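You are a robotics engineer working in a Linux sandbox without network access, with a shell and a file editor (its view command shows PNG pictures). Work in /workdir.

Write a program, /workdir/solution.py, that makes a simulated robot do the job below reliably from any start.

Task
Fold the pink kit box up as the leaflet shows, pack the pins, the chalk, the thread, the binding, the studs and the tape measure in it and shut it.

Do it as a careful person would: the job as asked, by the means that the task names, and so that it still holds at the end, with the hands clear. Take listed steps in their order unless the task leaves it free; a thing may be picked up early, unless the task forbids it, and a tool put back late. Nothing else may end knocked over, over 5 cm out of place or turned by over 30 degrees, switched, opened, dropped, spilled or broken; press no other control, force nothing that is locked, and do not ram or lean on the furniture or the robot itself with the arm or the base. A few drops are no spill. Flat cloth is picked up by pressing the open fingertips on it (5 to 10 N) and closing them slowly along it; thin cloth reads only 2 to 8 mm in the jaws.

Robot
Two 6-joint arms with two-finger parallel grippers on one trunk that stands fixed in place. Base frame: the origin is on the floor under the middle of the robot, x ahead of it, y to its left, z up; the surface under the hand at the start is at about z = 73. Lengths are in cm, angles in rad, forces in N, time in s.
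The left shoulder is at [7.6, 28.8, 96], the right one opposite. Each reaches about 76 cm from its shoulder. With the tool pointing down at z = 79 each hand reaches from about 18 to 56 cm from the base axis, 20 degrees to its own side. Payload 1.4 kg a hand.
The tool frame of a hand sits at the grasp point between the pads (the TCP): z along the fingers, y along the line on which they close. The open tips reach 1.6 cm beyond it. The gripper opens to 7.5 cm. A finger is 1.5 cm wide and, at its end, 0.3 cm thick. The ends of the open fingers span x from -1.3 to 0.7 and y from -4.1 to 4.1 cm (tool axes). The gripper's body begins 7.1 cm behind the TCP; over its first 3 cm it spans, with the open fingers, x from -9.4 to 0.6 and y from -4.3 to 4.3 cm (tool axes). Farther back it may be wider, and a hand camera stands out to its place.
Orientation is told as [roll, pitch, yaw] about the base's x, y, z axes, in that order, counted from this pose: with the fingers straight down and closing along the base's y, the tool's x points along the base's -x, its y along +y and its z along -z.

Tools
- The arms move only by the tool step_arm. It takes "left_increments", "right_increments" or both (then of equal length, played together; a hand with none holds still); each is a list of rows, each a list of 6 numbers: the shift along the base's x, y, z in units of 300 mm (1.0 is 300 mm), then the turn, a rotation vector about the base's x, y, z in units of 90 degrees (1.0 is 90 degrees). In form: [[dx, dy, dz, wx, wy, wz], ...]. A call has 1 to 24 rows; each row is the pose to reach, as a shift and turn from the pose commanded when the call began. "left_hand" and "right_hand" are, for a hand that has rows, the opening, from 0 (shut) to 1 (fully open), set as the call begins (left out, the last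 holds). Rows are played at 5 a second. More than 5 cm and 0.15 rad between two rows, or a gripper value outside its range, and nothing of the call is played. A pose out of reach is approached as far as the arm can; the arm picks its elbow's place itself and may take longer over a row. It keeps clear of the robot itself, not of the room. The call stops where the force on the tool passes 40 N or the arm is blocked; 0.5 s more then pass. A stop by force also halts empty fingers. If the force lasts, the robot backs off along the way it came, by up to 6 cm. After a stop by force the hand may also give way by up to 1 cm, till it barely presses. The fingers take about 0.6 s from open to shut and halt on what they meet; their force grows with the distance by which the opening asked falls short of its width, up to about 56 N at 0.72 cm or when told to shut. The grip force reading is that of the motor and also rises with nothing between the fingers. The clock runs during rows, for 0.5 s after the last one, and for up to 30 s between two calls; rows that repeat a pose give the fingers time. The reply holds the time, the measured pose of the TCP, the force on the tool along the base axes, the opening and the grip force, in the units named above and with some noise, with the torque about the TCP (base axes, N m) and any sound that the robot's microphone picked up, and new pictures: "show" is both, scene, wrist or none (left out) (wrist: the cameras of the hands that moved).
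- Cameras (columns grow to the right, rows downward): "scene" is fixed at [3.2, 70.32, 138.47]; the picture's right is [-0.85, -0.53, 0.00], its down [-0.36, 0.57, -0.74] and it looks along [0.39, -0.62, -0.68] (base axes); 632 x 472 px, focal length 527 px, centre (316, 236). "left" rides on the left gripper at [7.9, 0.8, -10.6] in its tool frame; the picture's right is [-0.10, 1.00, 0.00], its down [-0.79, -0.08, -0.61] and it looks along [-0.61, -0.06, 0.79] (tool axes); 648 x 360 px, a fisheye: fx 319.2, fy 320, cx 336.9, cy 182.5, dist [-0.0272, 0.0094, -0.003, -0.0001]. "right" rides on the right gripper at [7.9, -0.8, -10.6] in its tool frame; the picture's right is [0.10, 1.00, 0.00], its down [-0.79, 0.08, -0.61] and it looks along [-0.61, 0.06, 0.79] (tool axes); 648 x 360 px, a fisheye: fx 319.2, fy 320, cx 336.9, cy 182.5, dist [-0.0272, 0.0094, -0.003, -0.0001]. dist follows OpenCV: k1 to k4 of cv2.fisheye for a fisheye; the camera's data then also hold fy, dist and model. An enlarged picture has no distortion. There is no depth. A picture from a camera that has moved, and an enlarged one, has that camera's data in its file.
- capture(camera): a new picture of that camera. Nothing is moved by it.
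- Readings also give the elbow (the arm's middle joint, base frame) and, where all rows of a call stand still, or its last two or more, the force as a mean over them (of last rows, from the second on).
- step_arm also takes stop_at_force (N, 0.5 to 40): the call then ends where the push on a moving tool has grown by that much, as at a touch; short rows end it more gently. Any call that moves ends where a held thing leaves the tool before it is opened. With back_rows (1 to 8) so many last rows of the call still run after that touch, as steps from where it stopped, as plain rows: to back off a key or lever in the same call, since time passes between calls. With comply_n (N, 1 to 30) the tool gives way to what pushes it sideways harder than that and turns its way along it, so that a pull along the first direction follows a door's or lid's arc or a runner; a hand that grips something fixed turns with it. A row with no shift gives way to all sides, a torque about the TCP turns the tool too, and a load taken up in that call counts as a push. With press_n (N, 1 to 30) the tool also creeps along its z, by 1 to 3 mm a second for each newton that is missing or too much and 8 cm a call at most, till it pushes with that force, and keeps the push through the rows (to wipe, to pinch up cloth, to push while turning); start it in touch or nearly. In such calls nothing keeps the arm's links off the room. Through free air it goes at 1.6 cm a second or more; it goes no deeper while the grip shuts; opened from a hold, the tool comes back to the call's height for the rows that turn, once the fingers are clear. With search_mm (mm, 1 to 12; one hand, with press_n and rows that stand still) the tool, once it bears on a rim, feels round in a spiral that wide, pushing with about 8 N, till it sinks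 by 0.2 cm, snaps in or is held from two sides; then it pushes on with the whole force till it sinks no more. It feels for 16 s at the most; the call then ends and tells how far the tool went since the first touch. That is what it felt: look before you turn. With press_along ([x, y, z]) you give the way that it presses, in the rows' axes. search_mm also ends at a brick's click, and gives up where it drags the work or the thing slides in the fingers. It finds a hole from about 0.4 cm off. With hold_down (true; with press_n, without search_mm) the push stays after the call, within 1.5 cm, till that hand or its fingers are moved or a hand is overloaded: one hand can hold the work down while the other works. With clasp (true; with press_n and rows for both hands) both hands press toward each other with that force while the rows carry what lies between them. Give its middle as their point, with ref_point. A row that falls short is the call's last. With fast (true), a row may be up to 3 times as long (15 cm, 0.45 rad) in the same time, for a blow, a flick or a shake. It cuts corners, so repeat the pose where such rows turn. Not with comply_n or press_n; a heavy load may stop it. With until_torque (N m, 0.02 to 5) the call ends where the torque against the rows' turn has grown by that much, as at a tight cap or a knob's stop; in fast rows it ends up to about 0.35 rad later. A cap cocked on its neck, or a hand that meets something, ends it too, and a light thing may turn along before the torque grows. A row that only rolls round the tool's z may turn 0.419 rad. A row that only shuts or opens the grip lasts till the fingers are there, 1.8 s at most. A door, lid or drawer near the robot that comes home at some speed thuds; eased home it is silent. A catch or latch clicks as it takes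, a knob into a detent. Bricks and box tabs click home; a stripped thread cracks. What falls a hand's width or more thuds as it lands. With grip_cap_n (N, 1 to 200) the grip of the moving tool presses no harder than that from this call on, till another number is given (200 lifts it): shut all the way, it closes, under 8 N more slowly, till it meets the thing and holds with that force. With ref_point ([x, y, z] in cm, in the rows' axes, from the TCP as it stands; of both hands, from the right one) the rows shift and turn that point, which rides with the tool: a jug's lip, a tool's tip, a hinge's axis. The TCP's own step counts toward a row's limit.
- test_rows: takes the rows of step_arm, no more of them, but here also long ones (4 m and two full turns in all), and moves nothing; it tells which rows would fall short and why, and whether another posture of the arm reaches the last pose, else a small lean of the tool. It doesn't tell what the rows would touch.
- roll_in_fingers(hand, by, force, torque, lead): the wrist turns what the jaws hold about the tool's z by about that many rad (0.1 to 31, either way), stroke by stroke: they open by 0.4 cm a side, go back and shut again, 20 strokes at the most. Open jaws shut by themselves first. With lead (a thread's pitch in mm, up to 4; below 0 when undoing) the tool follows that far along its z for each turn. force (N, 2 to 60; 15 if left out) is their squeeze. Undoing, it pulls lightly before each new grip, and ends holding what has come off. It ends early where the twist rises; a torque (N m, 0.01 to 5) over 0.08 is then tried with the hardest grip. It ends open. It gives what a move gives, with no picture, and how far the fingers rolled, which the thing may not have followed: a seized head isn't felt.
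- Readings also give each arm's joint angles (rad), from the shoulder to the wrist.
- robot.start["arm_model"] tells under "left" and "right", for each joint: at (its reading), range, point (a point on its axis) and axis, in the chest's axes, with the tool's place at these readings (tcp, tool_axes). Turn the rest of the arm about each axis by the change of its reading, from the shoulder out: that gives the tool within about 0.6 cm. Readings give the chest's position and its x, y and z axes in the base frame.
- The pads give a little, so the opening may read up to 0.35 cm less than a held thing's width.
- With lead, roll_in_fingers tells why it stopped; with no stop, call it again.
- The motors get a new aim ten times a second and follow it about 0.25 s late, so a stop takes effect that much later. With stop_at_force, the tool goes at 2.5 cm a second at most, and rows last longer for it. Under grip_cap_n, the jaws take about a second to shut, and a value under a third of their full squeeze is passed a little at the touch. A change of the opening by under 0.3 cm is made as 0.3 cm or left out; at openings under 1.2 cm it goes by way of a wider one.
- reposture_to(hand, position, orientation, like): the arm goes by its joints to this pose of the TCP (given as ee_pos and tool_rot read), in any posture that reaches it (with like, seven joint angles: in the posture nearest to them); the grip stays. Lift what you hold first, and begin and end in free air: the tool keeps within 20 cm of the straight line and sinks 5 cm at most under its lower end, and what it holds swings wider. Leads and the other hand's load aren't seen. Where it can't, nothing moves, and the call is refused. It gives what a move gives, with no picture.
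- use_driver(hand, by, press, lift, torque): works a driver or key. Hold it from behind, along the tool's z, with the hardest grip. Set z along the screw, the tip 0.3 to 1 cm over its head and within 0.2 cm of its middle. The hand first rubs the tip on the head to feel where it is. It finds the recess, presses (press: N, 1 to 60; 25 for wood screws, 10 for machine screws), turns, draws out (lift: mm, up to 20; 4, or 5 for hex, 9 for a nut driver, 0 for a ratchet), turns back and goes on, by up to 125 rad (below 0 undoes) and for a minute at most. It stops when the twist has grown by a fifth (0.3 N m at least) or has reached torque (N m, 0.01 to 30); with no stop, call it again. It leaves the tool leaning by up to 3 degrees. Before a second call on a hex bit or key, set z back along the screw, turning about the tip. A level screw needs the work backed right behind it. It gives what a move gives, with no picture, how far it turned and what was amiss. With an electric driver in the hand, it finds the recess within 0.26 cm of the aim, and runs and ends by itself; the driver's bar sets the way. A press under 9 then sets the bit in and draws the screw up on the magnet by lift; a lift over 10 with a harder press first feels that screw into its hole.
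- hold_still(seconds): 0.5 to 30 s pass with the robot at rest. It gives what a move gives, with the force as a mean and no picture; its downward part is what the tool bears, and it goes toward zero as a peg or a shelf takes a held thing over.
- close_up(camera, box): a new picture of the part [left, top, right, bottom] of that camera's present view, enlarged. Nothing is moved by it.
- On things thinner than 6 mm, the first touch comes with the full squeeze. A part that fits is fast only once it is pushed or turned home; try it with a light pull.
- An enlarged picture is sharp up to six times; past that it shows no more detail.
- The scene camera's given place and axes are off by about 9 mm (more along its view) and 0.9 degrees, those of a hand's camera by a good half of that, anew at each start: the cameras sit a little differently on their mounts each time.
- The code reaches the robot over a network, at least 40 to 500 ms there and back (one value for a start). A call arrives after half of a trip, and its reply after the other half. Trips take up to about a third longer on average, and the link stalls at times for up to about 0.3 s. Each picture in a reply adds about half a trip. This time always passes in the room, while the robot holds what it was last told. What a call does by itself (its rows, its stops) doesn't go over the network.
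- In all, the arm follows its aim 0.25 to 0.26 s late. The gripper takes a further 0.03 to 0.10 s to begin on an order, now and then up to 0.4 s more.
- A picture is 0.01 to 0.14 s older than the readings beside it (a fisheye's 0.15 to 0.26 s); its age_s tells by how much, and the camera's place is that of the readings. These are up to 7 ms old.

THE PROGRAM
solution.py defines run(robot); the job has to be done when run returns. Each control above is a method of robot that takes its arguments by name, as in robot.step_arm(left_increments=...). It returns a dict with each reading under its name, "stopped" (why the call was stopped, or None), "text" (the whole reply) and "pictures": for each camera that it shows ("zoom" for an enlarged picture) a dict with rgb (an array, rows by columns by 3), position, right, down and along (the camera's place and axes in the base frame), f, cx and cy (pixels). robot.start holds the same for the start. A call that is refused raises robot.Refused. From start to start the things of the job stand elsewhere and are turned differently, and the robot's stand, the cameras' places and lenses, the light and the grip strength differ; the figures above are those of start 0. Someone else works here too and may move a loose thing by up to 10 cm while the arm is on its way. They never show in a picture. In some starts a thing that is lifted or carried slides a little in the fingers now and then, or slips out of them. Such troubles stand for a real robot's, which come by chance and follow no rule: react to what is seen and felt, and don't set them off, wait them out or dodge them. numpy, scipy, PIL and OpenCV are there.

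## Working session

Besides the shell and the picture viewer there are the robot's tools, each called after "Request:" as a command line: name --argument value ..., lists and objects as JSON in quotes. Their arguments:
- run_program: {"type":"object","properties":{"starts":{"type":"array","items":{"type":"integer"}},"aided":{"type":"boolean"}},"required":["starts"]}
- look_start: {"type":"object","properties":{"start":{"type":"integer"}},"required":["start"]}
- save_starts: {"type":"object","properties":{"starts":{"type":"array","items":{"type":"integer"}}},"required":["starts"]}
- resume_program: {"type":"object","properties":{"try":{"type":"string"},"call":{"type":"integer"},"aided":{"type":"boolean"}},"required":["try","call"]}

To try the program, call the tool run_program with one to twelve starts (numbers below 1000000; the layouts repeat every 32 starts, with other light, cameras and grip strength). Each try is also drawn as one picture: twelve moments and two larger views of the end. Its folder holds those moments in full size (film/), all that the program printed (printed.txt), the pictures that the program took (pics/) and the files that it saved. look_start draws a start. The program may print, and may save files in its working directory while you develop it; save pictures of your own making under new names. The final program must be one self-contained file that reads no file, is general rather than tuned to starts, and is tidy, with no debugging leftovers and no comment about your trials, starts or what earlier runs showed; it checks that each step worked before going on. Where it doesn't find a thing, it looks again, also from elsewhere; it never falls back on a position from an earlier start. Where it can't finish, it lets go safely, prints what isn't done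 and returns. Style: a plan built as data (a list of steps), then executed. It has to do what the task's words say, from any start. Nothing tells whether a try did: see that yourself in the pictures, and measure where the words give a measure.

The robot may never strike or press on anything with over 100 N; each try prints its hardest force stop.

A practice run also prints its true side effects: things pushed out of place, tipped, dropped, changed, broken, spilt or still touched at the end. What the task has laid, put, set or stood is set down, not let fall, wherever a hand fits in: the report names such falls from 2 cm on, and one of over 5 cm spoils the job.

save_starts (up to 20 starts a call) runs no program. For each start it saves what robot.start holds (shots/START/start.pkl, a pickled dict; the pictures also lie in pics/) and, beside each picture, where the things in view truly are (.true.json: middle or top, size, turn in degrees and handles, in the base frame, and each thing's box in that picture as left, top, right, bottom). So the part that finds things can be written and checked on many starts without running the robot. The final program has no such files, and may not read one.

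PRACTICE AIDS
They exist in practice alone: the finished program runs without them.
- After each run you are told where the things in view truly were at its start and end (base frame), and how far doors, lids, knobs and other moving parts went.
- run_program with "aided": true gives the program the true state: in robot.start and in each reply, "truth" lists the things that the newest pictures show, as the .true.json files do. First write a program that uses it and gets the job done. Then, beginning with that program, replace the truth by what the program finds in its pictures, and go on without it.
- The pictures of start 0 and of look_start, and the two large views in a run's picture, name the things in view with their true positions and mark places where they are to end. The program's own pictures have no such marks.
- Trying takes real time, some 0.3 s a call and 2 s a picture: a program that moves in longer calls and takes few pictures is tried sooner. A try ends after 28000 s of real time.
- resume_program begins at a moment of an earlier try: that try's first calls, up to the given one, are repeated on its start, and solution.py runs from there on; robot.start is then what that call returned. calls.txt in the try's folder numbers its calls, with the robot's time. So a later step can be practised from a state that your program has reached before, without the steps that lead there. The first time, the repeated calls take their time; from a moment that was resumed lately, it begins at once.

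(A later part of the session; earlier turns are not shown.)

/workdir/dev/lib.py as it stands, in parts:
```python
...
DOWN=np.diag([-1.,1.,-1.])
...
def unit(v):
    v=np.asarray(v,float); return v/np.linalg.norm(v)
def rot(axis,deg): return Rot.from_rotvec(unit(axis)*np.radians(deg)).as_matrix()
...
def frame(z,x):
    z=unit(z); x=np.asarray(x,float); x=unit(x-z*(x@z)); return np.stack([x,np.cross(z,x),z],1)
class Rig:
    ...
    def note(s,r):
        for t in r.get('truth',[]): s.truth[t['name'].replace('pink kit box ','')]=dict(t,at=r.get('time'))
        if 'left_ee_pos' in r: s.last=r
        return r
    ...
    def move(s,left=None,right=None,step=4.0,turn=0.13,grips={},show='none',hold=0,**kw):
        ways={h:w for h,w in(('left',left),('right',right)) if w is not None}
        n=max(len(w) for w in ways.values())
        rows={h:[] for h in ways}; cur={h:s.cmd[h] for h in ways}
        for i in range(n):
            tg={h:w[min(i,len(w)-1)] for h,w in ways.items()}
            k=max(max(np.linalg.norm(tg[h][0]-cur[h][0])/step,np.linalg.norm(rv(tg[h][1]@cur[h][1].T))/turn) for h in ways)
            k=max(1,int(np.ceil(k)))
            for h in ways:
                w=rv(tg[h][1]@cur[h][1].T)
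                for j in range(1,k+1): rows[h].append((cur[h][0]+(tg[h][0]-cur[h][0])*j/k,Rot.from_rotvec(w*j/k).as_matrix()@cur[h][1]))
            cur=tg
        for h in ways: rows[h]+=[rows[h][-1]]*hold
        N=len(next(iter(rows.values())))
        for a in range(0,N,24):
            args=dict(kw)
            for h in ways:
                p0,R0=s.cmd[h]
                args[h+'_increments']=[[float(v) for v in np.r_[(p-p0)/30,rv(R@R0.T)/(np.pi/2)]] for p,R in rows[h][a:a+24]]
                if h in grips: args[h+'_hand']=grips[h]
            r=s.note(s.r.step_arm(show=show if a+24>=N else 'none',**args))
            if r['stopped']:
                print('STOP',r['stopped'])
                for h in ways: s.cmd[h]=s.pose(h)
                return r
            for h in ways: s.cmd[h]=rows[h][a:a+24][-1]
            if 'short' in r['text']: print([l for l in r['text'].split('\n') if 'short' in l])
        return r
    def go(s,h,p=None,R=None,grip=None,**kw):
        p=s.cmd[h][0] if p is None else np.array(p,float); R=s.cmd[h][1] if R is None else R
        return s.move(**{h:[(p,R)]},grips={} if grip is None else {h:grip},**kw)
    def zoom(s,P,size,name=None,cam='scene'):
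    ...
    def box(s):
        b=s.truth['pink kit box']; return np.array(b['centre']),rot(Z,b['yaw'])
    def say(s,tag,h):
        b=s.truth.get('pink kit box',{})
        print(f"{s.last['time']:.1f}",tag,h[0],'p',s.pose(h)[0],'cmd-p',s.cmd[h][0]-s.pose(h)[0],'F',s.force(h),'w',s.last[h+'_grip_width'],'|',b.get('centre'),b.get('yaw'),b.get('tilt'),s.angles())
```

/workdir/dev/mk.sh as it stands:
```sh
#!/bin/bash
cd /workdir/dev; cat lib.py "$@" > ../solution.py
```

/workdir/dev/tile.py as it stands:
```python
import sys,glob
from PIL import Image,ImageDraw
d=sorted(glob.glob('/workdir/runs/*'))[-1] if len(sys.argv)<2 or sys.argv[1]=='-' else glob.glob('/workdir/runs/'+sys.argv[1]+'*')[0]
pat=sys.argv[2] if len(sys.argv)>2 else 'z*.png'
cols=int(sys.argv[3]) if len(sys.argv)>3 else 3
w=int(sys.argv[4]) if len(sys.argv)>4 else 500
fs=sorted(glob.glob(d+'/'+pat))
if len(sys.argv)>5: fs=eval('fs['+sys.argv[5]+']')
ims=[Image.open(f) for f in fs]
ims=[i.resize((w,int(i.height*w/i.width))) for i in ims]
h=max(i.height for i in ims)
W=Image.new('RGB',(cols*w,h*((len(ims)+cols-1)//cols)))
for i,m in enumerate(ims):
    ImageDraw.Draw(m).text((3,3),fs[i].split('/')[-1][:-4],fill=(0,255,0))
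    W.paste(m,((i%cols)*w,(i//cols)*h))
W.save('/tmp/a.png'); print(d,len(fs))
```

View /tmp/a.png

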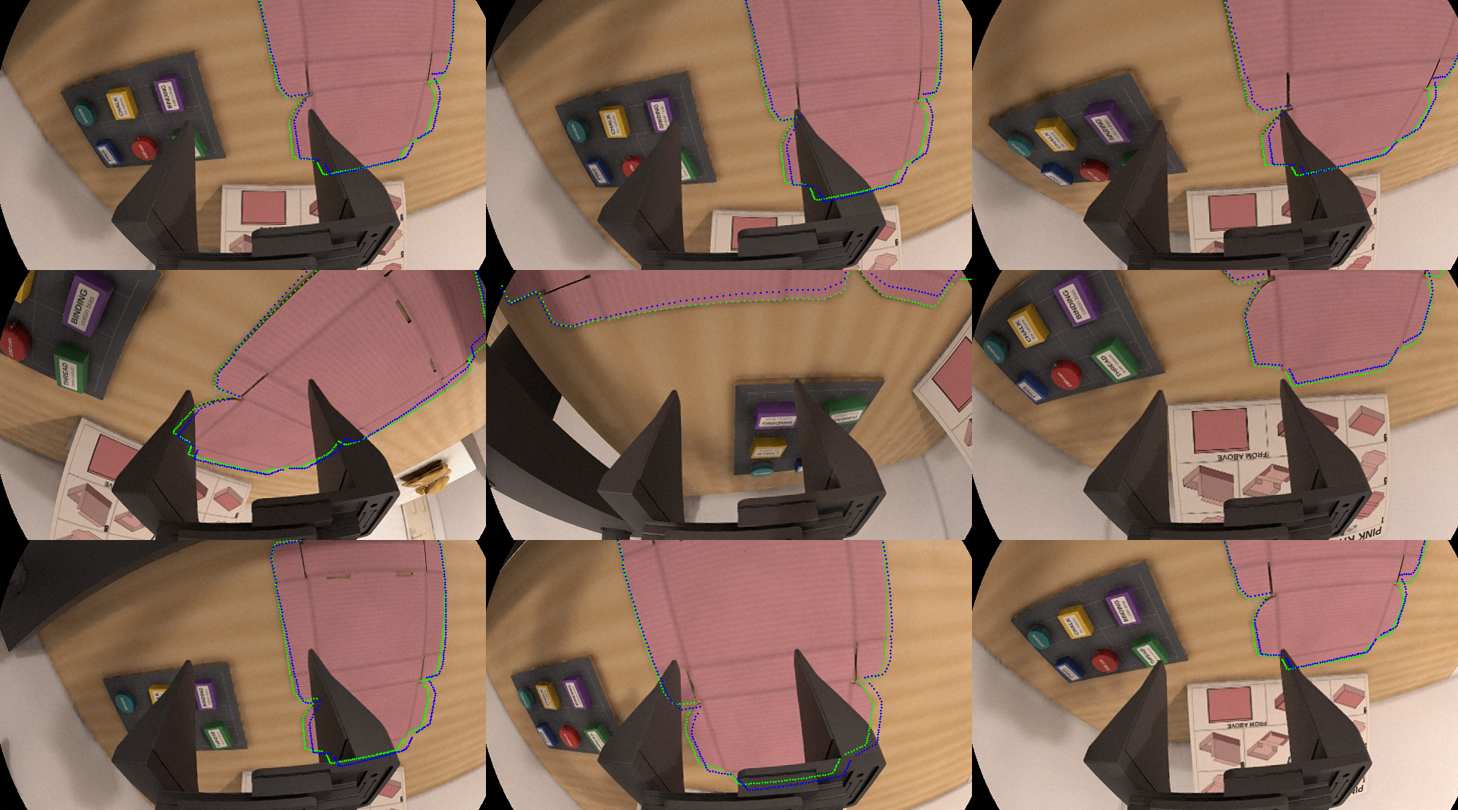

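```bash
cd /workdir/dev; cat >> lib.py <<'E'
LIM=np.array([[-2.58,3.02],[-1.536,2.059],[0.035,3.054],[-1.536,1.536],[0.035,3.107],[-2.059,2.059]])
def ik(h,p,R):
    sg=1 if h=='left' else -1
    W=p-16.65*R[:,2]-4.35*R[:,0]-[6,30*sg,96]
    a=np.arctan2(W[1],W[0]); e=np.array([np.cos(a),np.sin(a),0]); n=np.cross(Z,e)
    z=R[:,2]; u=unit(z-n*(z@n)); q=W-7.4*u; r,zz=q@e-2.0,q[2]; D=np.hypot(r,zz)
    L1,L2=26.4,25.22
    if D>L1+L2-.01: return np.full(6,9.)+D-L1-L2
    up=np.arctan2(zz,r)+np.arccos((L1*L1+D*D-L2*L2)/(2*L1*D))
    fo=np.arctan2(zz-L1*np.sin(up),r-L1*np.cos(up)); pu=np.arctan2(u[2],u@e)
    if pu>1.6: pu-=2*np.pi
    y0=np.cross(z,np.cross(u,n)); x0=np.cross(u,n)*-1
    x0=np.cross(n,u); y0=np.cross(z,x0)
    return np.array([-sg*a,np.pi/2-up,np.pi-(up-fo)-1.571+1.571-0,fo-pu-0.25,np.pi/2+np.arcsin(z@n),-np.arctan2(R[:,0]@y0,R[:,0]@x0)])
E
cat > t_ik.py <<'E'
from lib import *
import glob
out,c,B=pickle.load(open('/workdir/runs/005_start6/ww.pkl','rb'))
np.set_printoptions(precision=3)
for r in out[:5]+out[7:8]:
  for h in('left','right') if r is out[0] else ('left',):
    q=np.delete(r[h+'_joint angles'],2)
    print(q,ik(h,np.array(r[h+'_ee_pos']),Rot.from_euler('xyz',r[h+'_tool_rot']).as_matrix()@DOWN))
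E
python3 t_ik.py
```

```text
[0.661 0.648 1.147 1.339 1.569 0.449] [0.661 0.647 2.234 1.329 1.569 0.45 ]
[-0.422  0.07   1.56   1.518  1.578 -0.417] [-0.424  0.069  1.82   1.509  1.564  0.419]
[0.63  0.801 0.925 1.536 1.478 0.403] [0.63  0.799 2.454 1.526 1.479 0.404]
[0.733 0.539 1.733 0.665 1.747 0.492] [0.733 0.538 1.649 0.656 1.746 0.493]
[0.724 0.6   1.614 0.923 1.85  1.37 ] [0.725 0.599 1.766 0.914 1.85  1.371]
[ 0.723  0.494  1.808  0.628  1.395 -0.871] [ 0.721  0.492  1.572  0.618  1.394 -0.873]
[0.288 0.616 1.484 1.251 1.496 0.065] [0.287 0.615 1.896 1.242 1.496 0.064]
```

```bash
cd /workdir/dev; python3 - <<'E'
s=open('lib.py').read()
s=s.replace("np.pi-(up-fo)-1.571+1.571-0,fo-pu-0.25,np.pi/2+np.arcsin(z@n),-np.arctan2(R[:,0]@y0,R[:,0]@x0)])","0.24+up-fo,fo-pu-0.24,np.pi/2+sg*np.arcsin(z@n),-sg*np.arctan2(R[:,0]@y0,R[:,0]@x0)])").replace("    y0=np.cross(z,np.cross(u,n)); x0=np.cross(u,n)*-1\n","")
s+='''def margin(h,p,R):
    q=ik(h,np.asarray(p,float),R); return np.minimum(q-LIM[:,0],LIM[:,1]-q).min()
'''
s=s.replace("""        N=len(next(iter(rows.values())))
""","""        N=len(next(iter(rows.values())))
        for h in ways:
            m=[margin(h,*x) for x in rows[h]]
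            if min(m)<0.02: print('LIMIT',h,rows[h][int(np.argmin(m))][0],ik(h,*rows[h][int(np.argmin(m))]))
""")
open('lib.py','w').write(s)
E
python3 t_ik.py | head -2
cat > e2.py <<'E'
def run(robot):
    g=Rig(robot); c,B=g.box(); c[2]=73.3
    W=lambda x,y,z:c+B@[x,y,z]
    Rr=rot(Z,55)@rot([0,1,0],-25)@DOWN
    Rl=frame(B@[np.sin(.6),0,-np.cos(.6)],B@[0,-1,0])
    g.move(left=[(W(-19,0,10),Rl)],right=[(W(3,0,8),Rr)],grips={'left':0,'right':0})
    g.go('right',W(3,0,3),hold=2)
    for z in (2,1.5,1,.5,0,-.5,-1): g.go('right',W(3,0,z),hold=3); g.say('press','right')
    g.go('left',W(-18.5,0,3),hold=2)
    for z in (2,1.5,1,.7): g.go('left',W(-18.5,0,z),hold=3); g.say('down','left')
    g.zoom(W(-15,0,2),20,'z0')
    for x in (-17.5,-16.5,-16,-15.5,-15): g.go('left',W(x,0,.7),hold=3); g.say('in','left')
    g.zoom(W(-15,0,2),20,'z1')
    for z in (1.2,1.7,2.2,2.7,3.2): g.go('left',W(-15,0,z),hold=3); g.zoom(W(-15,0,2),20,f'z2_{z}'); g.say('up','left')
    for x,z in ((-13,3.5),(-11,3.8),(-9,3.5),(-14,8)): g.go('left',W(x,0,z),hold=3); g.zoom(W(-12,0,2),20,f'z3_{-x:02d}'); g.say('fold','left')
E
./mk.sh e2.py
```

```text
[0.661 0.648 1.147 1.339 1.569 0.449] [0.661 0.647 1.147 1.339 1.569 0.45 ]
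[-0.422  0.07   1.56   1.518  1.578 -0.417] [-0.424  0.069  1.561  1.519  1.578 -0.419]
```

Request:
run_program --starts '[28]' --aided true

```text
start 28: the program ran to its end; ended at 44 s after 39 calls; force stops 0; side effects: kit box is still touched; picture: runs/006_start28/film.png
truly, at the start (base frame, cm): pink kit box middle [32.7, 8.0, 73.1], turned -87.0 degrees; pins middle [40.3, -15.1, 74.8], turned -32.0 degrees; pink kit box inside top [32.9, 8.1, 73.3], turned -87.0 degrees; chalk middle [42.8, -28.0, 74.7], turned -42.0 degrees; thread middle [29.7, -29.7, 74.8], turned -28.0 degrees; binding middle [37.5, -35.3, 74.8], turned -39.0 degrees; studs middle [48.1, -20.7, 74.8], turned -36.0 degrees; tape measure middle [35.2, -22.5, 74.8], turned -36.0 degrees; pink kit box front wall middle [22.2, 7.4, 73.1], turned to -0.0 degrees (shut 90.0, open 0.0); pink kit box right front ear middle [22.8, -5.6, 73.1], turned to -0.0 degrees (shut 90.0, open 0.0); small work board middle [38.9, -25.2, 73.4], turned -36.0 degrees; pink kit box right side middle [33.5, -5.0, 73.1], turned to 0.0 degrees (shut 90.0, open 0.0); pink kit box wall top middle [19.4, 7.3, 73.1], turned to -0.0 degrees (shut 90.0, open 0.0); pink kit box inner wall middle [16.7, 7.1, 73.1], turned to -0.0 degrees (shut 90.0, open 0.0); pink kit box back wall middle [43.3, 8.7, 73.1], turned to -0.0 degrees (shut 90.0, open 0.0); pink kit box right back ear middle [44.0, -4.4, 73.1], turned to 0.0 degrees (shut 90.0, open 0.0)
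truly, at the end (base frame, cm): pink kit box middle [32.8, 8.2, 73.1], turned -87.0 degrees; pins middle [40.3, -15.1, 74.8], turned -32.0 degrees; pink kit box inside top [33.0, 8.2, 73.3], turned -87.0 degrees; chalk middle [42.8, -28.0, 74.7], turned -42.0 degrees; thread middle [29.7, -29.7, 74.8], turned -28.0 degrees; binding middle [37.5, -35.3, 74.8], turned -39.0 degrees; studs middle [48.1, -20.7, 74.8], turned -36.0 degrees; tape measure middle [35.2, -22.5, 74.8], turned -36.0 degrees; pink kit box left side middle [32.0, 21.2, 73.2], turned to 0.1 degrees (shut 90.0, open 0.0); pink kit box right side middle [33.6, -4.9, 73.1], turned to 0.0 degrees (shut 90.0, open 0.0); pink kit box front wall middle [22.3, 7.5, 73.1], turned to 0.0 degrees (shut 90.0, open 0.0); pink kit box back wall middle [43.4, 8.8, 73.1], turned to 0.0 degrees (shut 90.0, open 0.0); pink kit box left back ear middle [42.5, 21.8, 73.2], turned to 0.0 degrees (shut 90.0, open 0.0); pink kit box left front ear middle [21.3, 20.5, 73.2], turned to -0.0 degrees (shut 90.0, open 0.0); pink kit box wall top middle [19.5, 7.4, 73.2], turned to -0.0 degrees (shut 90.0, open 0.0); pink kit box right back ear middle [44.1, -4.2, 73.2], turned to 0.0 degrees (shut 90.0, open 0.0)
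truly, parts that move: pink kit box front wall turns from 90 (shut) to 0 (open) degrees: -0 at the start, -0 to -0 on the way, 0 at the end; pink kit box right front ear turns from 90 (shut) to 0 (open) degrees: -0 at the start, -0 to -0 on the way, 0 at the end; pink kit box right side turns from 90 (shut) to 0 (open) degrees: 0 at the start, 0 to 0 on the way, 0 at the end; pink kit box wall top turns from 90 (shut) to 0 (open) degrees: -0 at the start, -0 to -0 on the way, -0 at the end; pink kit box inner wall turns from 90 (shut) to 0 (open) degrees: -0 at the start, -0 to -0 on the way, -0 at the end; pink kit box back wall turns from 90 (shut) to 0 (open) degrees: -0 at the start, -0 to -0 on the way, 0 at the end; pink kit box right back ear turns from 90 (shut) to 0 (open) degrees: 0 at the start, 0 to 0 on the way, 0 at the end; pink kit box left side turns from 90 (shut) to 0 (open) degrees: 0 at the start, 0 to 0.1 on the way, 0.1 at the end
0.   -0.16 -1.29] F [-1.3  -1.89  7.52] w 0.0 | [32.7, 8.0, 73.1] -87.0 0 
11.0 press r p [32.88  5.14 75.06] cmd-p [-0.02 -0.14 -1.76] F [-3.78 -4.53 10.15] w 0.0 | [32.7, 8.0, 73.1] -87.0 0 
12.4 press r p [32.88  5.12 75.02] cmd-p [-0.02 -0.12 -2.22] F [-4.32 -4.7  13.27] w 0.0 | [32.7, 8.1, 73.1] -87.0 0 
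13.8 press r p [32.87  5.13 74.99] cmd-p [-0.01 -0.13 -2.69] F [-5.32 -6.32 16.32] w 0.0 | [32.7, 8.1, 73.1] -87.0 0 
16.6 down l p [31.52 26.73 75.46] cmd-p [ 0.21 -0.26 -0.16] F [-0.23  0.36  1.04] w 0.0 | [32.7, 8.1, 73.1] -87.0 0 
18.0 down l p [31.42 26.67 74.94] cmd-p [ 0.31 -0.2  -0.14] F [-1.03  0.16  1.34] w 0.0 | [32.7, 8.1, 73.1] -87.0 0 
19.4 down l p [31.47 26.69 74.35] cmd-p [ 0.26 -0.22 -0.05] F [-1.16 -0.2   1.53] w 0.0 | [32.7, 8.1, 73.1] -87.0 0 
20.8 down l p [31.59 26.73 74.06] cmd-p [ 0.14 -0.26 -0.06] F [-0.92 -0.03  1.52] w 0.0 | [32.7, 8.1, 73.1] -87.0 0 
22.5 in l p [31.85 25.87 73.98] cmd-p [-0.07 -0.39  0.02] F [ 1.36  1.57 -0.97] w 0.0 | [32.7, 8.1, 73.1] -87.0 0 
23.9 in l p [32.03 24.99 73.98] cmd-p [-0.19 -0.51  0.02] F [ 1.96  2.11 -0.93] w 0.0 | [32.8, 8.1, 73.1] -87.0 0 
25.3 in l p [32.04 24.59 73.99] cmd-p [-0.18 -0.61  0.01] F [1.78 2.84 0.24] w 0.0 | [32.8, 8.1, 73.1] -87.0 0 
26.7 in l p [32.09 24.5  73.99] cmd-p [-0.2  -1.02  0.01] F [1.35 6.21 1.75] w 0.0 | [32.8, 8.1, 73.1] -87.0 0 
28.1 in l p [32.11 24.42 74.01] cmd-p [-0.2  -1.44 -0.01] F [0.89 8.7  3.27] w 0.0 | [32.8, 8.1, 73.1] -87.0 0 
29.8 up l p [32.1  24.43 74.06] cmd-p [-0.19 -1.45  0.44] F [ 1.92  6.46 -0.67] w 0.0 | [32.8, 8.1, 73.1] -87.0 0 
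31.5 up l p [32.14 23.4  74.78] cmd-p [-0.23 -0.42  0.22] F [ 1.84  1.48 -1.91] w 0.0 | [32.8, 8.1, 73.1] -87.0 0 
33.2 up l p [32.01 23.34 75.28] cmd-p [-0.1  -0.36  0.22] F [ 1.53  0.78 -1.28] w 0.0 | [32.8, 8.1, 73.1] -87.0 0 
34.9 up l p [31.98 23.29 75.7 ] cmd-p [-0.07 -0.31  0.3 ] F [ 1.32  0.68 -1.91] w 0.0 | [32.8, 8.1, 73.1] -87.0 0 
36.6 up l p [31.88 23.35 76.26] cmd-p [ 0.03 -0.37  0.24] F [ 1.58  0.43 -1.46] w 0.0 | [32.8, 8.1, 73.1] -87.0 0 
38.3 fold l p [31.92 21.38 76.55] cmd-p [ 0.1  -0.4   0.25] F [ 1.96  1.01 -0.97] w 0.0 | [32.8, 8.1, 73.1] -87.0 0 
40.0 fold l p [32.05 19.43 76.84] cmd-p [ 0.07 -0.45  0.26] F [ 1.91  0.69 -0.82] w 0.0 | [32.8, 8.1, 73.1] -87.0 0 
41.7 fold l p [32.23 17.09 76.79] cmd-p [-0.   -0.1   0.01] F [0.37 0.69 0.98] w 0.0 | [32.8, 8.1, 73.1] -87.0 0 
43.6 fold l p [31.77 21.85 80.9 ] cmd-p [0.2  0.13 0.4 ] F [ 0.02 -0.39 -1.48] w 0.0 | [32.8, 8.2, 73.1] -87.0 0
```

```bash
cd /workdir/dev; cat $(ls -d ../runs/* | tail -1)/printed.txt; python3 tile.py - 'z*.png' 4 420
```

```text
5.3 press r p [32.81  5.14 75.53] cmd-p [ 0.05 -0.14 -0.23] F [0.57 0.6  0.95] w 0.0 | [32.7, 8.0, 73.1] -87.0 0 
6.7 press r p [32.86  5.14 75.2 ] cmd-p [-0.   -0.14 -0.4 ] F [-0.54 -0.76  1.97] w 0.0 | [32.7, 8.0, 73.1] -87.0 0 
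8.1 press r p [32.86  5.14 75.17] cmd-p [-0.   -0.14 -0.87] F [-0.74 -1.48  5.03] w 0.0 | [32.7, 8.0, 73.1] -87.0 0 
9.5 press r p [32.86  5.16 75.09] cmd-p [-0.   -0.16 -1.29] F [-1.3  -1.89  7.52] w 0.0 | [32.7, 8.0, 73.1] -87.0 0 
11.0 press r p [32.88  5.14 75.06] cmd-p [-0.02 -0.14 -1.76] F [-3.78 -4.53 10.15] w 0.0 | [32.7, 8.0, 73.1] -87.0 0 
12.4 press r p [32.88  5.12 75.02] cmd-p [-0.02 -0.12 -2.22] F [-4.32 -4.7  13.27] w 0.0 | [32.7, 8.1, 73.1] -87.0 0 
13.8 press r p [32.87  5.13 74.99] cmd-p [-0.01 -0.13 -2.69] F [-5.32 -6.32 16.32] w 0.0 | [32.7, 8.1, 73.1] -87.0 0 
16.6 down l p [31.52 26.73 75.46] cmd-p [ 0.21 -0.26 -0.16] F [-0.23  0.36  1.04] w 0.0 | [32.7, 8.1, 73.1] -87.0 0 
18.0 down l p [31.42 26.67 74.94] cmd-p [ 0.31 -0.2  -0.14] F [-1.03  0.16  1.34] w 0.0 | [32.7, 8.1, 73.1] -87.0 0 
19.4 down l p [31.47 26.69 74.35] cmd-p [ 0.26 -0.22 -0.05] F [-1.16 -0.2   1.53] w 0.0 | [32.7, 8.1, 73.1] -87.0 0 
20.8 down l p [31.59 26.73 74.06] cmd-p [ 0.14 -0.26 -0.06] F [-0.92 -0.03  1.52] w 0.0 | [32.7, 8.1, 73.1] -87.0 0 
22.5 in l p [31.85 25.87 73.98] cmd-p [-0.07 -0.39  0.02] F [ 1.36  1.57 -0.97] w 0.0 | [32.7, 8.1, 73.1] -87.0 0 
23.9 in l p [32.03 24.99 73.98] cmd-p [-0.19 -0.51  0.02] F [ 1.96  2.11 -0.93] w 0.0 | [32.8, 8.1, 73.1] -87.0 0 
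25.3 in l p [32.04 24.59 73.99] cmd-p [-0.18 -0.61  0.01] F [1.78 2.84 0.24] w 0.0 | [32.8, 8.1, 73.1] -87.0 0 
26.7 in l p [32.09 24.5  73.99] cmd-p [-0.2  -1.02  0.01] F [1.35 6.21 1.75] w 0.0 | [32.8, 8.1, 73.1] -87.0 0 
28.1 in l p [32.11 24.42 74.01] cmd-p [-0.2  -1.44 -0.01] F [0.89 8.7  3.27] w 0.0 | [32.8, 8.1, 73.1] -87.0 0 
29.8 up l p [32.1  24.43 74.06] cmd-p [-0.19 -1.45  0.44] F [ 1.92  6.46 -0.67] w 0.0 | [32.8, 8.1, 73.1] -87.0 0 
31.5 up l p [32.14 23.4  74.78] cmd-p [-0.23 -0.42  0.22] F [ 1.84  1.48 -1.91] w 0.0 | [32.8, 8.1, 73.1] -87.0 0 
33.2 up l p [32.01 23.34 75.28] cmd-p [-0.1  -0.36  0.22] F [ 1.53  0.78 -1.28] w 0.0 | [32.8, 8.1, 73.1] -87.0 0 
34.9 up l p [31.98 23.29 75.7 ] cmd-p [-0.07 -0.31  0.3 ] F [ 1.32  0.68 -1.91] w 0.0 | [32.8, 8.1, 73.1] -87.0 0 
36.6 up l p [31.88 23.35 76.26] cmd-p [ 0.03 -0.37  0.24] F [ 1.58  0.43 -1.46] w 0.0 | [32.8, 8.1, 73.1] -87.0 0 
38.3 fold l p [31.92 21.38 76.55] cmd-p [ 0.1  -0.4   0.25] F [ 1.96  1.01 -0.97] w 0.0 | [32.8, 8.1, 73.1] -87.0 0 
40.0 fold l p [32.05 19.43 76.84] cmd-p [ 0.07 -0.45  0.26] F [ 1.91  0.69 -0.82] w 0.0 | [32.8, 8.1, 73.1] -87.0 0 
41.7 fold l p [32.23 17.09 76.79] cmd-p [-0.   -0.1   0.01] F [0.37 0.69 0.98] w 0.0 | [32.8, 8.1, 73.1] -87.0 0 
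43.6 fold l p [31.77 21.85 80.9 ] cmd-p [0.2  0.13 0.4 ] F [ 0.02 -0.39 -1.48] w 0.0 | [32.8, 8.2, 73.1] -87.0 0 
/workdir/runs/006_start28 11
```

View /tmp/a.png

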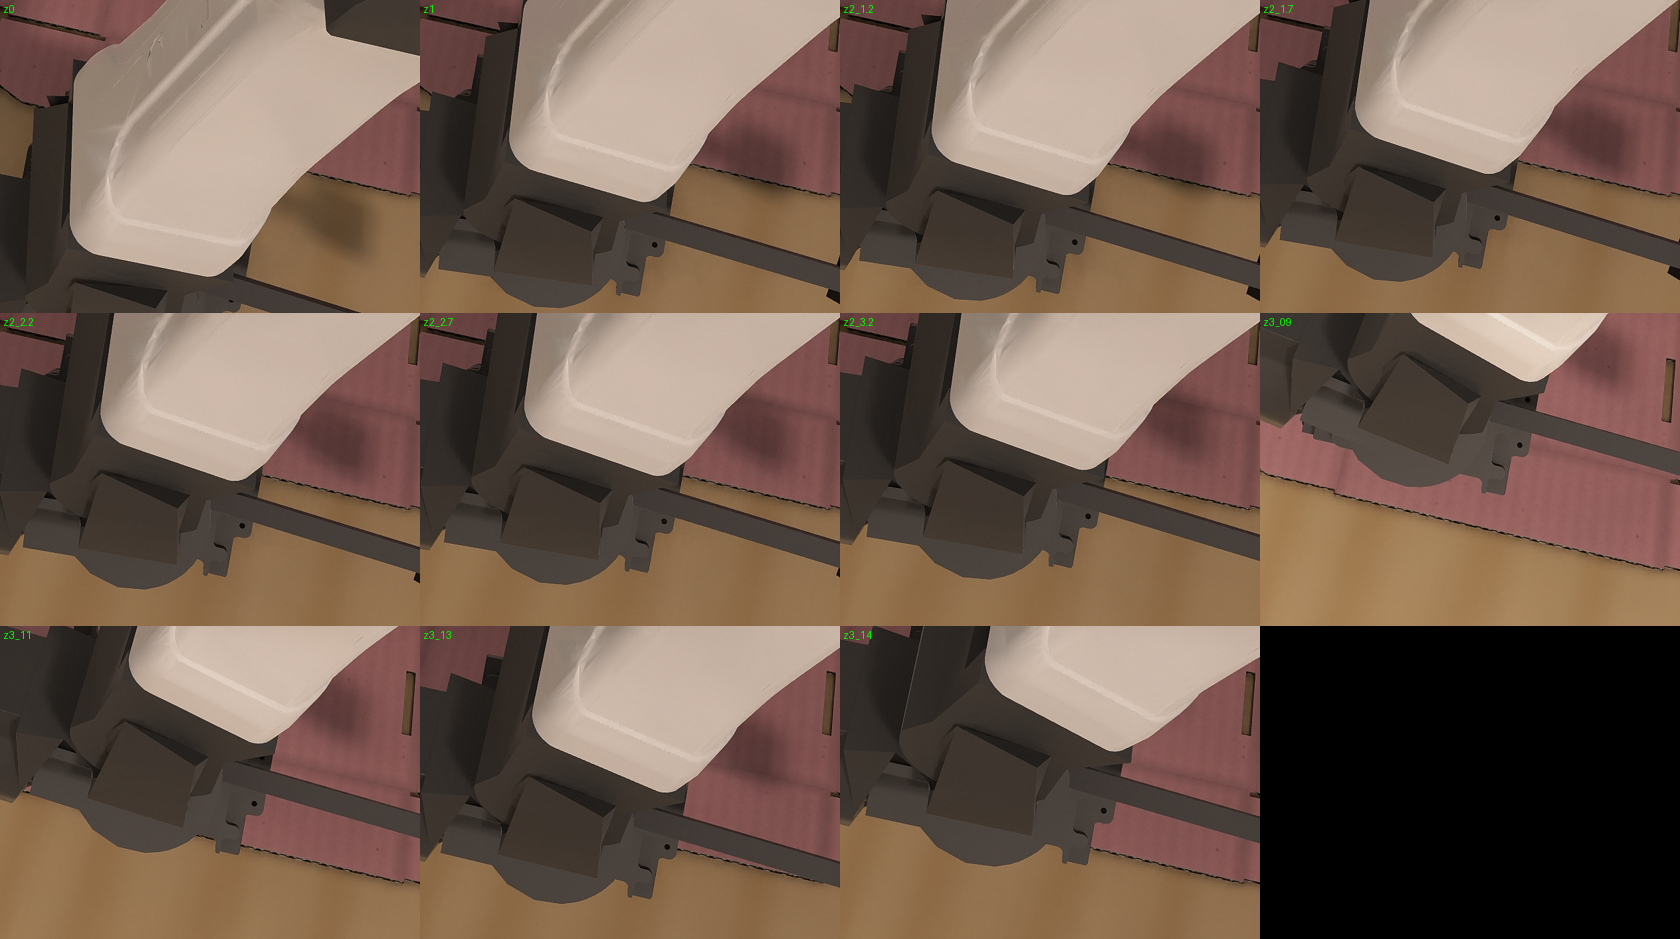

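```bash
cd /workdir/dev; cat >> lib.py <<'E'
def wz(g,h,name,box=(150,40,510,240)):
    r=g.note(g.r.close_up(camera=h,box=list(box))); Image.fromarray(r['pictures']['zoom']['rgb']).save(name+'.png')
E
cat > e3.py <<'E'
def run(robot):
    g=Rig(robot); c,B=g.box(); c[2]=73.0
    W=lambda x,y,z:c+B@[x,y,z]
    Rr=rot(Z,55)@rot([0,1,0],-25)@DOWN
    t=np.radians(15)
    Rl=frame(B@[np.sin(t),0,-np.cos(t)],B@[0,-1,0])
    T=lambda x,y,z:W(x,y,z)-Rl@[0,3.75,1.6]
    g.move(left=[(T(-18,0,10),Rl)],right=[(W(6,0,8),Rr)],grips={'left':1,'right':0})
    g.go('right',W(6,0,3),hold=2)
    g.go('right',W(6,0,-.5),hold=3)
    g.go('left',T(-17,0,2),hold=2)
    for z in (0,-.5,-1): g.go('left',T(-17,0,z),hold=3); g.say('down','left')
    wz(g,'left','z0')
    for x in (-15.5,-14.7,-14): g.go('left',T(x,0,-1),hold=3); g.say('in','left')
    wz(g,'left','z1')
    for i,(x,z) in enumerate(((-14,0),(-14,.5),(-14,1),(-13.6,2),(-12,3),(-10.5,3.3),(-9,3),(-15,5))):
        g.go('left',T(x,0,z),hold=3); wz(g,'left',f'z2_{i}'); g.say('fold','left')
E
./mk.sh e3.py
```

```text
(no output)
```

Request:
run_program --starts '[28]' --aided true

```text
start 28: the program ran to its end; ended at 30 s after 28 calls; force stops 1, the hardest at 40 N; side effects: none; picture: runs/007_start28/film.png
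truly, at the start (base frame, cm): pink kit box middle [32.7, 8.0, 73.1], turned -87.0 degrees; pins middle [40.3, -15.1, 74.8], turned -32.0 degrees; pink kit box inside top [32.9, 8.1, 73.3], turned -87.0 degrees; chalk middle [42.8, -28.0, 74.7], turned -42.0 degrees; thread middle [29.7, -29.7, 74.8], turned -28.0 degrees; binding middle [37.5, -35.3, 74.8], turned -39.0 degrees; studs middle [48.1, -20.7, 74.8], turned -36.0 degrees; tape measure middle [35.2, -22.5, 74.8], turned -36.0 degrees; pink kit box front wall middle [22.2, 7.4, 73.1], turned to -0.0 degrees (shut 90.0, open 0.0); pink kit box right front ear middle [22.8, -5.6, 73.1], turned to -0.0 degrees (shut 90.0, open 0.0); small work board middle [38.9, -25.2, 73.4], turned -36.0 degrees; pink kit box right side middle [33.5, -5.0, 73.1], turned to 0.0 degrees (shut 90.0, open 0.0); pink kit box wall top middle [19.4, 7.3, 73.1], turned to -0.0 degrees (shut 90.0, open 0.0); pink kit box inner wall middle [16.7, 7.1, 73.1], turned to -0.0 degrees (shut 90.0, open 0.0); pink kit box back wall middle [43.3, 8.7, 73.1], turned to -0.0 degrees (shut 90.0, open 0.0); pink kit box right back ear middle [44.0, -4.4, 73.1], turned to 0.0 degrees (shut 90.0, open 0.0)
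truly, at the end (base frame, cm): pink kit box middle [32.8, 7.4, 73.2], turned -86.0 degrees; pins middle [40.3, -15.1, 74.8], turned -32.0 degrees; pink kit box inside top [32.9, 7.4, 73.3], turned -86.0 degrees; chalk middle [42.8, -28.0, 74.7], turned -42.0 degrees; thread middle [29.7, -29.7, 74.8], turned -28.0 degrees; binding middle [37.5, -35.3, 74.8], turned -39.0 degrees; studs middle [48.1, -20.7, 74.8], turned -36.0 degrees; tape measure middle [35.2, -22.5, 74.8], turned -36.0 degrees; pink kit box left side middle [31.8, 20.4, 73.2], turned to -0.0 degrees (shut 90.0, open 0.0); pink kit box right side middle [33.7, -5.7, 73.2], turned to 0.1 degrees (shut 90.0, open 0.0); pink kit box front wall middle [22.2, 6.6, 73.2], turned to 0.0 degrees (shut 90.0, open 0.0); pink kit box back wall middle [43.3, 8.1, 73.2], turned to -0.0 degrees (shut 90.0, open 0.0); pink kit box left back ear middle [42.3, 21.1, 73.2], turned to 0.0 degrees (shut 90.0, open 0.0); pink kit box right back ear middle [44.2, -4.9, 73.2], turned to 0.1 degrees (shut 90.0, open 0.0); pink kit box left front ear middle [21.1, 19.6, 73.2], turned to 0.0 degrees (shut 90.0, open 0.0); pink kit box right front ear middle [23.0, -6.4, 73.2], turned to 0.0 degrees (shut 90.0, open 0.0)
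truly, parts that move: pink kit box front wall turns from 90 (shut) to 0 (open) degrees: -0 at the start, -0 to -0 on the way, 0 at the end; pink kit box right front ear turns from 90 (shut) to 0 (open) degrees: -0 at the start, -0 to -0 on the way, 0 at the end; pink kit box right side turns from 90 (shut) to 0 (open) degrees: 0 at the start, 0 to 0.1 on the way, 0.1 at the end; pink kit box wall top turns from 90 (shut) to 0 (open) degrees: -0 at the start, -0 to -0 on the way, -0 at the end; pink kit box inner wall turns from 90 (shut) to 0 (open) degrees: -0 at the start, -0 to -0 on the way, -0 at the end; pink kit box back wall turns from 90 (shut) to 0 (open) degrees: -0 at the start, -0 to -0 on the way, -0 at the end; pink kit box right back ear turns from 90 (shut) to 0 (open) degrees: 0 at the start, 0 to 0.1 on the way, 0.1 at the end; pink kit box left side turns from 90 (shut) to 0 (open) degrees: 0 at the start, 0 to 0 on the way, -0 at the end
STOP stopped in row 2 (right hand): the force on the tool passed its limit at 40 N (the readings are from after the stop); the commanded pose is now the measured one
7.8 down l p [31.91 21.68 75.96] cmd-p [ 0.07  0.09 -0.44] F [-0.28  0.27  1.49] w 7.5 | [32.7, 8.0, 73.1] -87.0 0 
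9.2 down l p [31.85 21.68 75.53] cmd-p [ 0.13  0.09 -0.51] F [0.45 0.57 2.64] w 7.5 | [32.7, 8.0, 73.1] -87.0 0 
10.6 down l p [31.86 21.7  75.49] cmd-p [ 0.12  0.07 -0.97] F [-1.13  0.66  6.19] w 7.49 | [32.7, 8.0, 73.1] -87.0 0 
12.4 in l p [31.93 21.36 75.35] cmd-p [ 0.13 -1.08 -0.83] F [-2.05  4.83  6.96] w 7.5 | [32.7, 8.0, 73.1] -87.0 0 
13.8 in l p [31.95 21.23 75.28] cmd-p [ 0.15 -1.75 -0.76] F [-0.73  6.09  8.25] w 7.5 | [32.7, 8.0, 73.1] -87.0 0 
15.2 in l p [31.96 21.13 75.17] cmd-p [ 0.18 -2.35 -0.65] F [-2.28  7.35  8.42] w 7.5 | [32.7, 8.0, 73.1] -87.0 0 
17.0 fold l p [31.55 19.34 75.56] cmd-p [ 0.59 -0.56 -0.04] F [ 2.11  0.49 -1.69] w 7.5 | [32.8, 7.4, 73.2] -86.0 0 
18.8 fold l p [31.73 19.2  76.01] cmd-p [ 0.41 -0.42  0.01] F [ 0.54  0.22 -1.54] w 7.5 | [32.8, 7.4, 73.2] -86.0 0 
20.6 fold l p [31.8  19.18 76.45] cmd-p [ 0.34 -0.4   0.07] F [ 0.63  0.21 -1.87] w 7.5 | [32.8, 7.4, 73.2] -86.0 0 
22.4 fold l p [31.88 18.79 77.44] cmd-p [ 0.28 -0.41  0.08] F [ 0.11  0.58 -2.29] w 7.5 | [32.8, 7.4, 73.2] -86.0 0 
24.1 fold l p [31.97 17.16 78.45] cmd-p [ 0.27 -0.38  0.07] F [ 0.24  0.73 -2.27] w 7.5 | [32.8, 7.4, 73.2] -86.0 0 
25.9 fold l p [32.14 15.67 78.86] cmd-p [ 0.18 -0.39 -0.04] F [-0.47  1.04 -0.32] w 7.5 | [32.8, 7.4, 73.2] -86.0 0 
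27.7 fold l p [32.12 14.12 78.88] cmd-p [ 0.28 -0.34 -0.36] F [-2.39  1.07  1.11] w 7.5 | [32.8, 7.4, 73.2] -86.0 0 
29.7 fold l p [31.83 20.   80.7 ] cmd-p [ 0.25 -0.22 -0.18] F [ 2.73 -0.31 -0.85] w 7.5 | [32.8, 7.4, 73.2] -86.0 0
```

```bash
cd /workdir/dev; python3 tile.py - 'z*.png' 4 420
```

```text
/workdir/runs/007_start28 10
```

View /tmp/a.png

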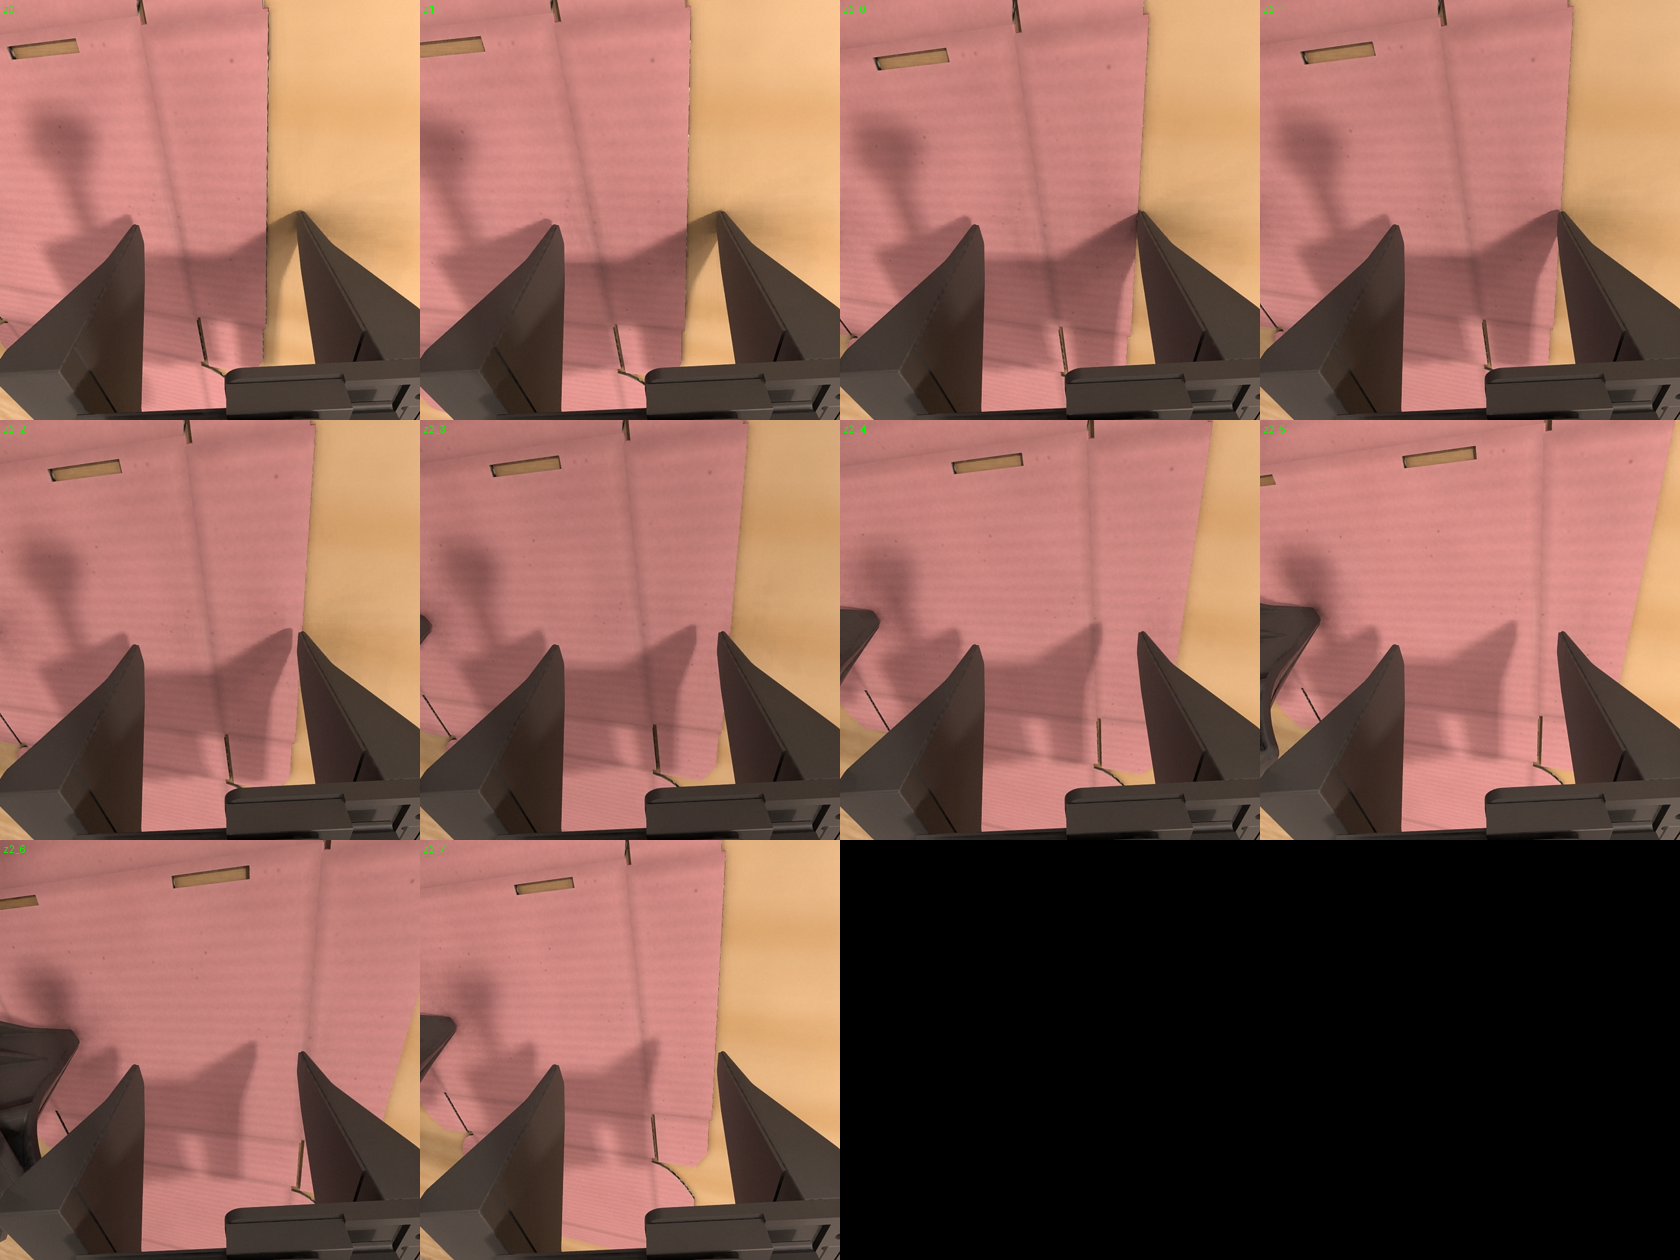

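```bash
cd /workdir/dev; cat > e3.py <<'E'
def run(robot):
    g=Rig(robot); c,B=g.box(); c[2]=73.0
    W=lambda x,y,z:c+B@[x,y,z]
    Rr=rot(Z,55)@rot([0,1,0],-25)@DOWN
    t=np.radians(15)
    Rl=frame(B@[np.sin(t),0,-np.cos(t)],B@[0,-1,0])
    T=lambda x,y,z:W(x,y,z)-Rl@[0,3.75,1.6]
    g.move(left=[(T(-18,0,10),Rl)],right=[(W(0,0,8),Rr)],grips={'left':1,'right':0})
    g.go('right',W(0,0,3),hold=2)
    g.go('right',W(0,0,-.8),hold=1,step=.5)
    g.go('left',T(-16.5,0,2),hold=2)
    g.go('left',T(-16.5,0,-.4),hold=3,step=.5)
    for x in (-15.3,-14.5): g.go('left',T(x,0,-.4),hold=3,step=.4); g.say('in','left')
    wz(g,'left','z1')
    for i,(x,z) in enumerate(((-14.5,.3),(-14.3,1),(-13.6,2),(-12,3),(-10.5,3.3),(-9,3),(-15,5))):
        g.go('left',T(x,0,z),hold=3,step=.4); wz(g,'left',f'z2_{i}'); g.say('fold','left')
E
./mk.sh e3.py
```

```text
(no output)
```

Request:
run_program --starts '[28]' --aided true

```text
start 28: the program ran to its end; ended at 33 s after 22 calls; force stops 0; side effects: kit box is still touched; picture: runs/008_start28/film.png
truly, at the start (base frame, cm): pink kit box middle [32.7, 8.0, 73.1], turned -87.0 degrees; pins middle [40.3, -15.1, 74.8], turned -32.0 degrees; pink kit box inside top [32.9, 8.1, 73.3], turned -87.0 degrees; chalk middle [42.8, -28.0, 74.7], turned -42.0 degrees; thread middle [29.7, -29.7, 74.8], turned -28.0 degrees; binding middle [37.5, -35.3, 74.8], turned -39.0 degrees; studs middle [48.1, -20.7, 74.8], turned -36.0 degrees; tape measure middle [35.2, -22.5, 74.8], turned -36.0 degrees; pink kit box front wall middle [22.2, 7.4, 73.1], turned to -0.0 degrees (shut 90.0, open 0.0); pink kit box right front ear middle [22.8, -5.6, 73.1], turned to -0.0 degrees (shut 90.0, open 0.0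); small work board middle [38.9, -25.2, 73.4], turned -36.0 degrees; pink kit box right side middle [33.5, -5.0, 73.1], turned to 0.0 degrees (shut 90.0, open 0.0); pink kit box wall top middle [19.4, 7.3, 73.1], turned to -0.0 degrees (shut 90.0, open 0.0); pink kit box inner wall middle [16.7, 7.1, 73.1], turned to -0.0 degrees (shut 90.0, open 0.0); pink kit box back wall middle [43.3, 8.7, 73.1], turned to -0.0 degrees (shut 90.0, open 0.0); pink kit box right back ear middle [44.0, -4.4, 73.1], turned to 0.0 degrees (shut 90.0, open 0.0)
truly, at the end (base frame, cm): pink kit box middle [33.2, 8.7, 73.1], turned -87.0 degrees; pins middle [40.3, -15.1, 74.8], turned -32.0 degrees; pink kit box inside top [33.4, 8.7, 73.3], turned -87.0 degrees; chalk middle [42.8, -28.0, 74.7], turned -42.0 degrees; thread middle [29.7, -29.7, 74.8], turned -28.0 degrees; binding middle [37.5, -35.3, 74.8], turned -39.0 degrees; studs middle [48.1, -20.7, 74.8], turned -36.0 degrees; tape measure middle [35.2, -22.5, 74.8], turned -36.0 degrees; pink kit box left side middle [32.5, 21.7, 73.2], turned to 1.2 degrees (shut 90.0, open 0.0); pink kit box back wall middle [43.8, 9.3, 73.1], turned to 0.0 degrees (shut 90.0, open 0.0); pink kit box front wall middle [22.6, 8.1, 73.2], turned to 0.0 degrees (shut 90.0, open 0.0); pink kit box left front ear middle [21.8, 21.1, 73.2], turned to -0.0 degrees (shut 90.0, open 0.0); pink kit box left back ear middle [43.0, 22.3, 73.2], turned to 0.1 degrees (shut 90.0, open 0.0); pink kit box wall top middle [19.9, 7.9, 73.2], turned to -0.0 degrees (shut 90.0, open 0.0); pink kit box right side middle [33.9, -4.4, 73.2], turned to 0.1 degrees (shut 90.0, open 0.0); pink kit box inner wall middle [17.2, 7.8, 73.2], turned to -0.0 degrees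 (shut 90.0, open 0.0)
truly, parts that move: pink kit box front wall turns from 90 (shut) to 0 (open) degrees: -0 at the start, -0 to -0 on the way, 0 at the end; pink kit box right front ear turns from 90 (shut) to 0 (open) degrees: -0 at the start, -0 to -0 on the way, -0 at the end; pink kit box right side turns from 90 (shut) to 0 (open) degrees: 0 at the start, 0 to 0.1 on the way, 0.1 at the end; pink kit box wall top turns from 90 (shut) to 0 (open) degrees: -0 at the start, -0 to -0 on the way, -0 at the end; pink kit box inner wall turns from 90 (shut) to 0 (open) degrees: -0 at the start, -0 to -0 on the way, -0 at the end; pink kit box back wall turns from 90 (shut) to 0 (open) degrees: -0 at the start, -0 to -0 on the way, 0 at the end; pink kit box right back ear turns from 90 (shut) to 0 (open) degrees: 0 at the start, 0 to 0.1 on the way, 0.1 at the end; pink kit box left side turns from 90 (shut) to 0 (open) degrees: 0 at the start, 0 to 1.2 on the way, 1.2 at the end
12.0 in l p [32.17 21.07 75.43] cmd-p [-0.1  -0.99 -0.31] F [-0.67  3.79  4.6 ] w 7.5 | [33.0, 8.4, 73.1] -87.0 0 
13.8 in l p [32.18 20.83 75.35] cmd-p [-0.07 -1.55 -0.23] F [-0.43  4.64  4.06] w 7.5 | [33.0, 8.4, 73.1] -87.0 0 
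15.8 fold l p [32.13 20.27 75.52] cmd-p [-0.02 -0.99  0.3 ] F [-0.13  3.05 -1.58] w 7.5 | [33.0, 8.4, 73.1] -87.0 0 ls=1
17.8 fold l p [32.04 19.33 76.25] cmd-p [ 0.08 -0.25  0.27] F [-0.67  0.93 -1.44] w 7.5 | [33.0, 8.4, 73.1] -87.0 0 ls=1
20.2 fold l p [32.06 18.69 77.22] cmd-p [ 0.1  -0.31  0.3 ] F [-0.56  0.53 -1.07] w 7.5 | [33.0, 8.4, 73.1] -87.0 0 ls=1
22.8 fold l p [32.17 18.71 77.49] cmd-p [ 0.07 -1.93  1.03] F [-0.15  6.69 -3.92] w 7.44 | [33.0, 8.4, 73.1] -87.0 0 ls=1
25.1 fold l p [32.33 18.62 77.71] cmd-p [-0.01 -3.34  1.11] F [ 1.49 11.99 -3.12] w 7.39 | [33.0, 8.4, 73.1] -87.0 0 ls=1
27.6 fold l p [32.6  18.48 77.9 ] cmd-p [-0.2  -4.7   0.62] F [ 0.03 18.93  2.41] w 7.33 | [33.0, 8.4, 73.1] -87.0 0 ls=1
32.4 fold l p [32.17 20.16 80.1 ] cmd-p [-0.09 -0.38  0.42] F [ 1.67  0.44 -1.78] w 7.49 | [33.2, 8.7, 73.1] -87.0 0 ls=1
```

```bash
cd /workdir/dev; python3 tile.py - 'z*.png' 4 330
```

```text
/workdir/runs/008_start28 8
```

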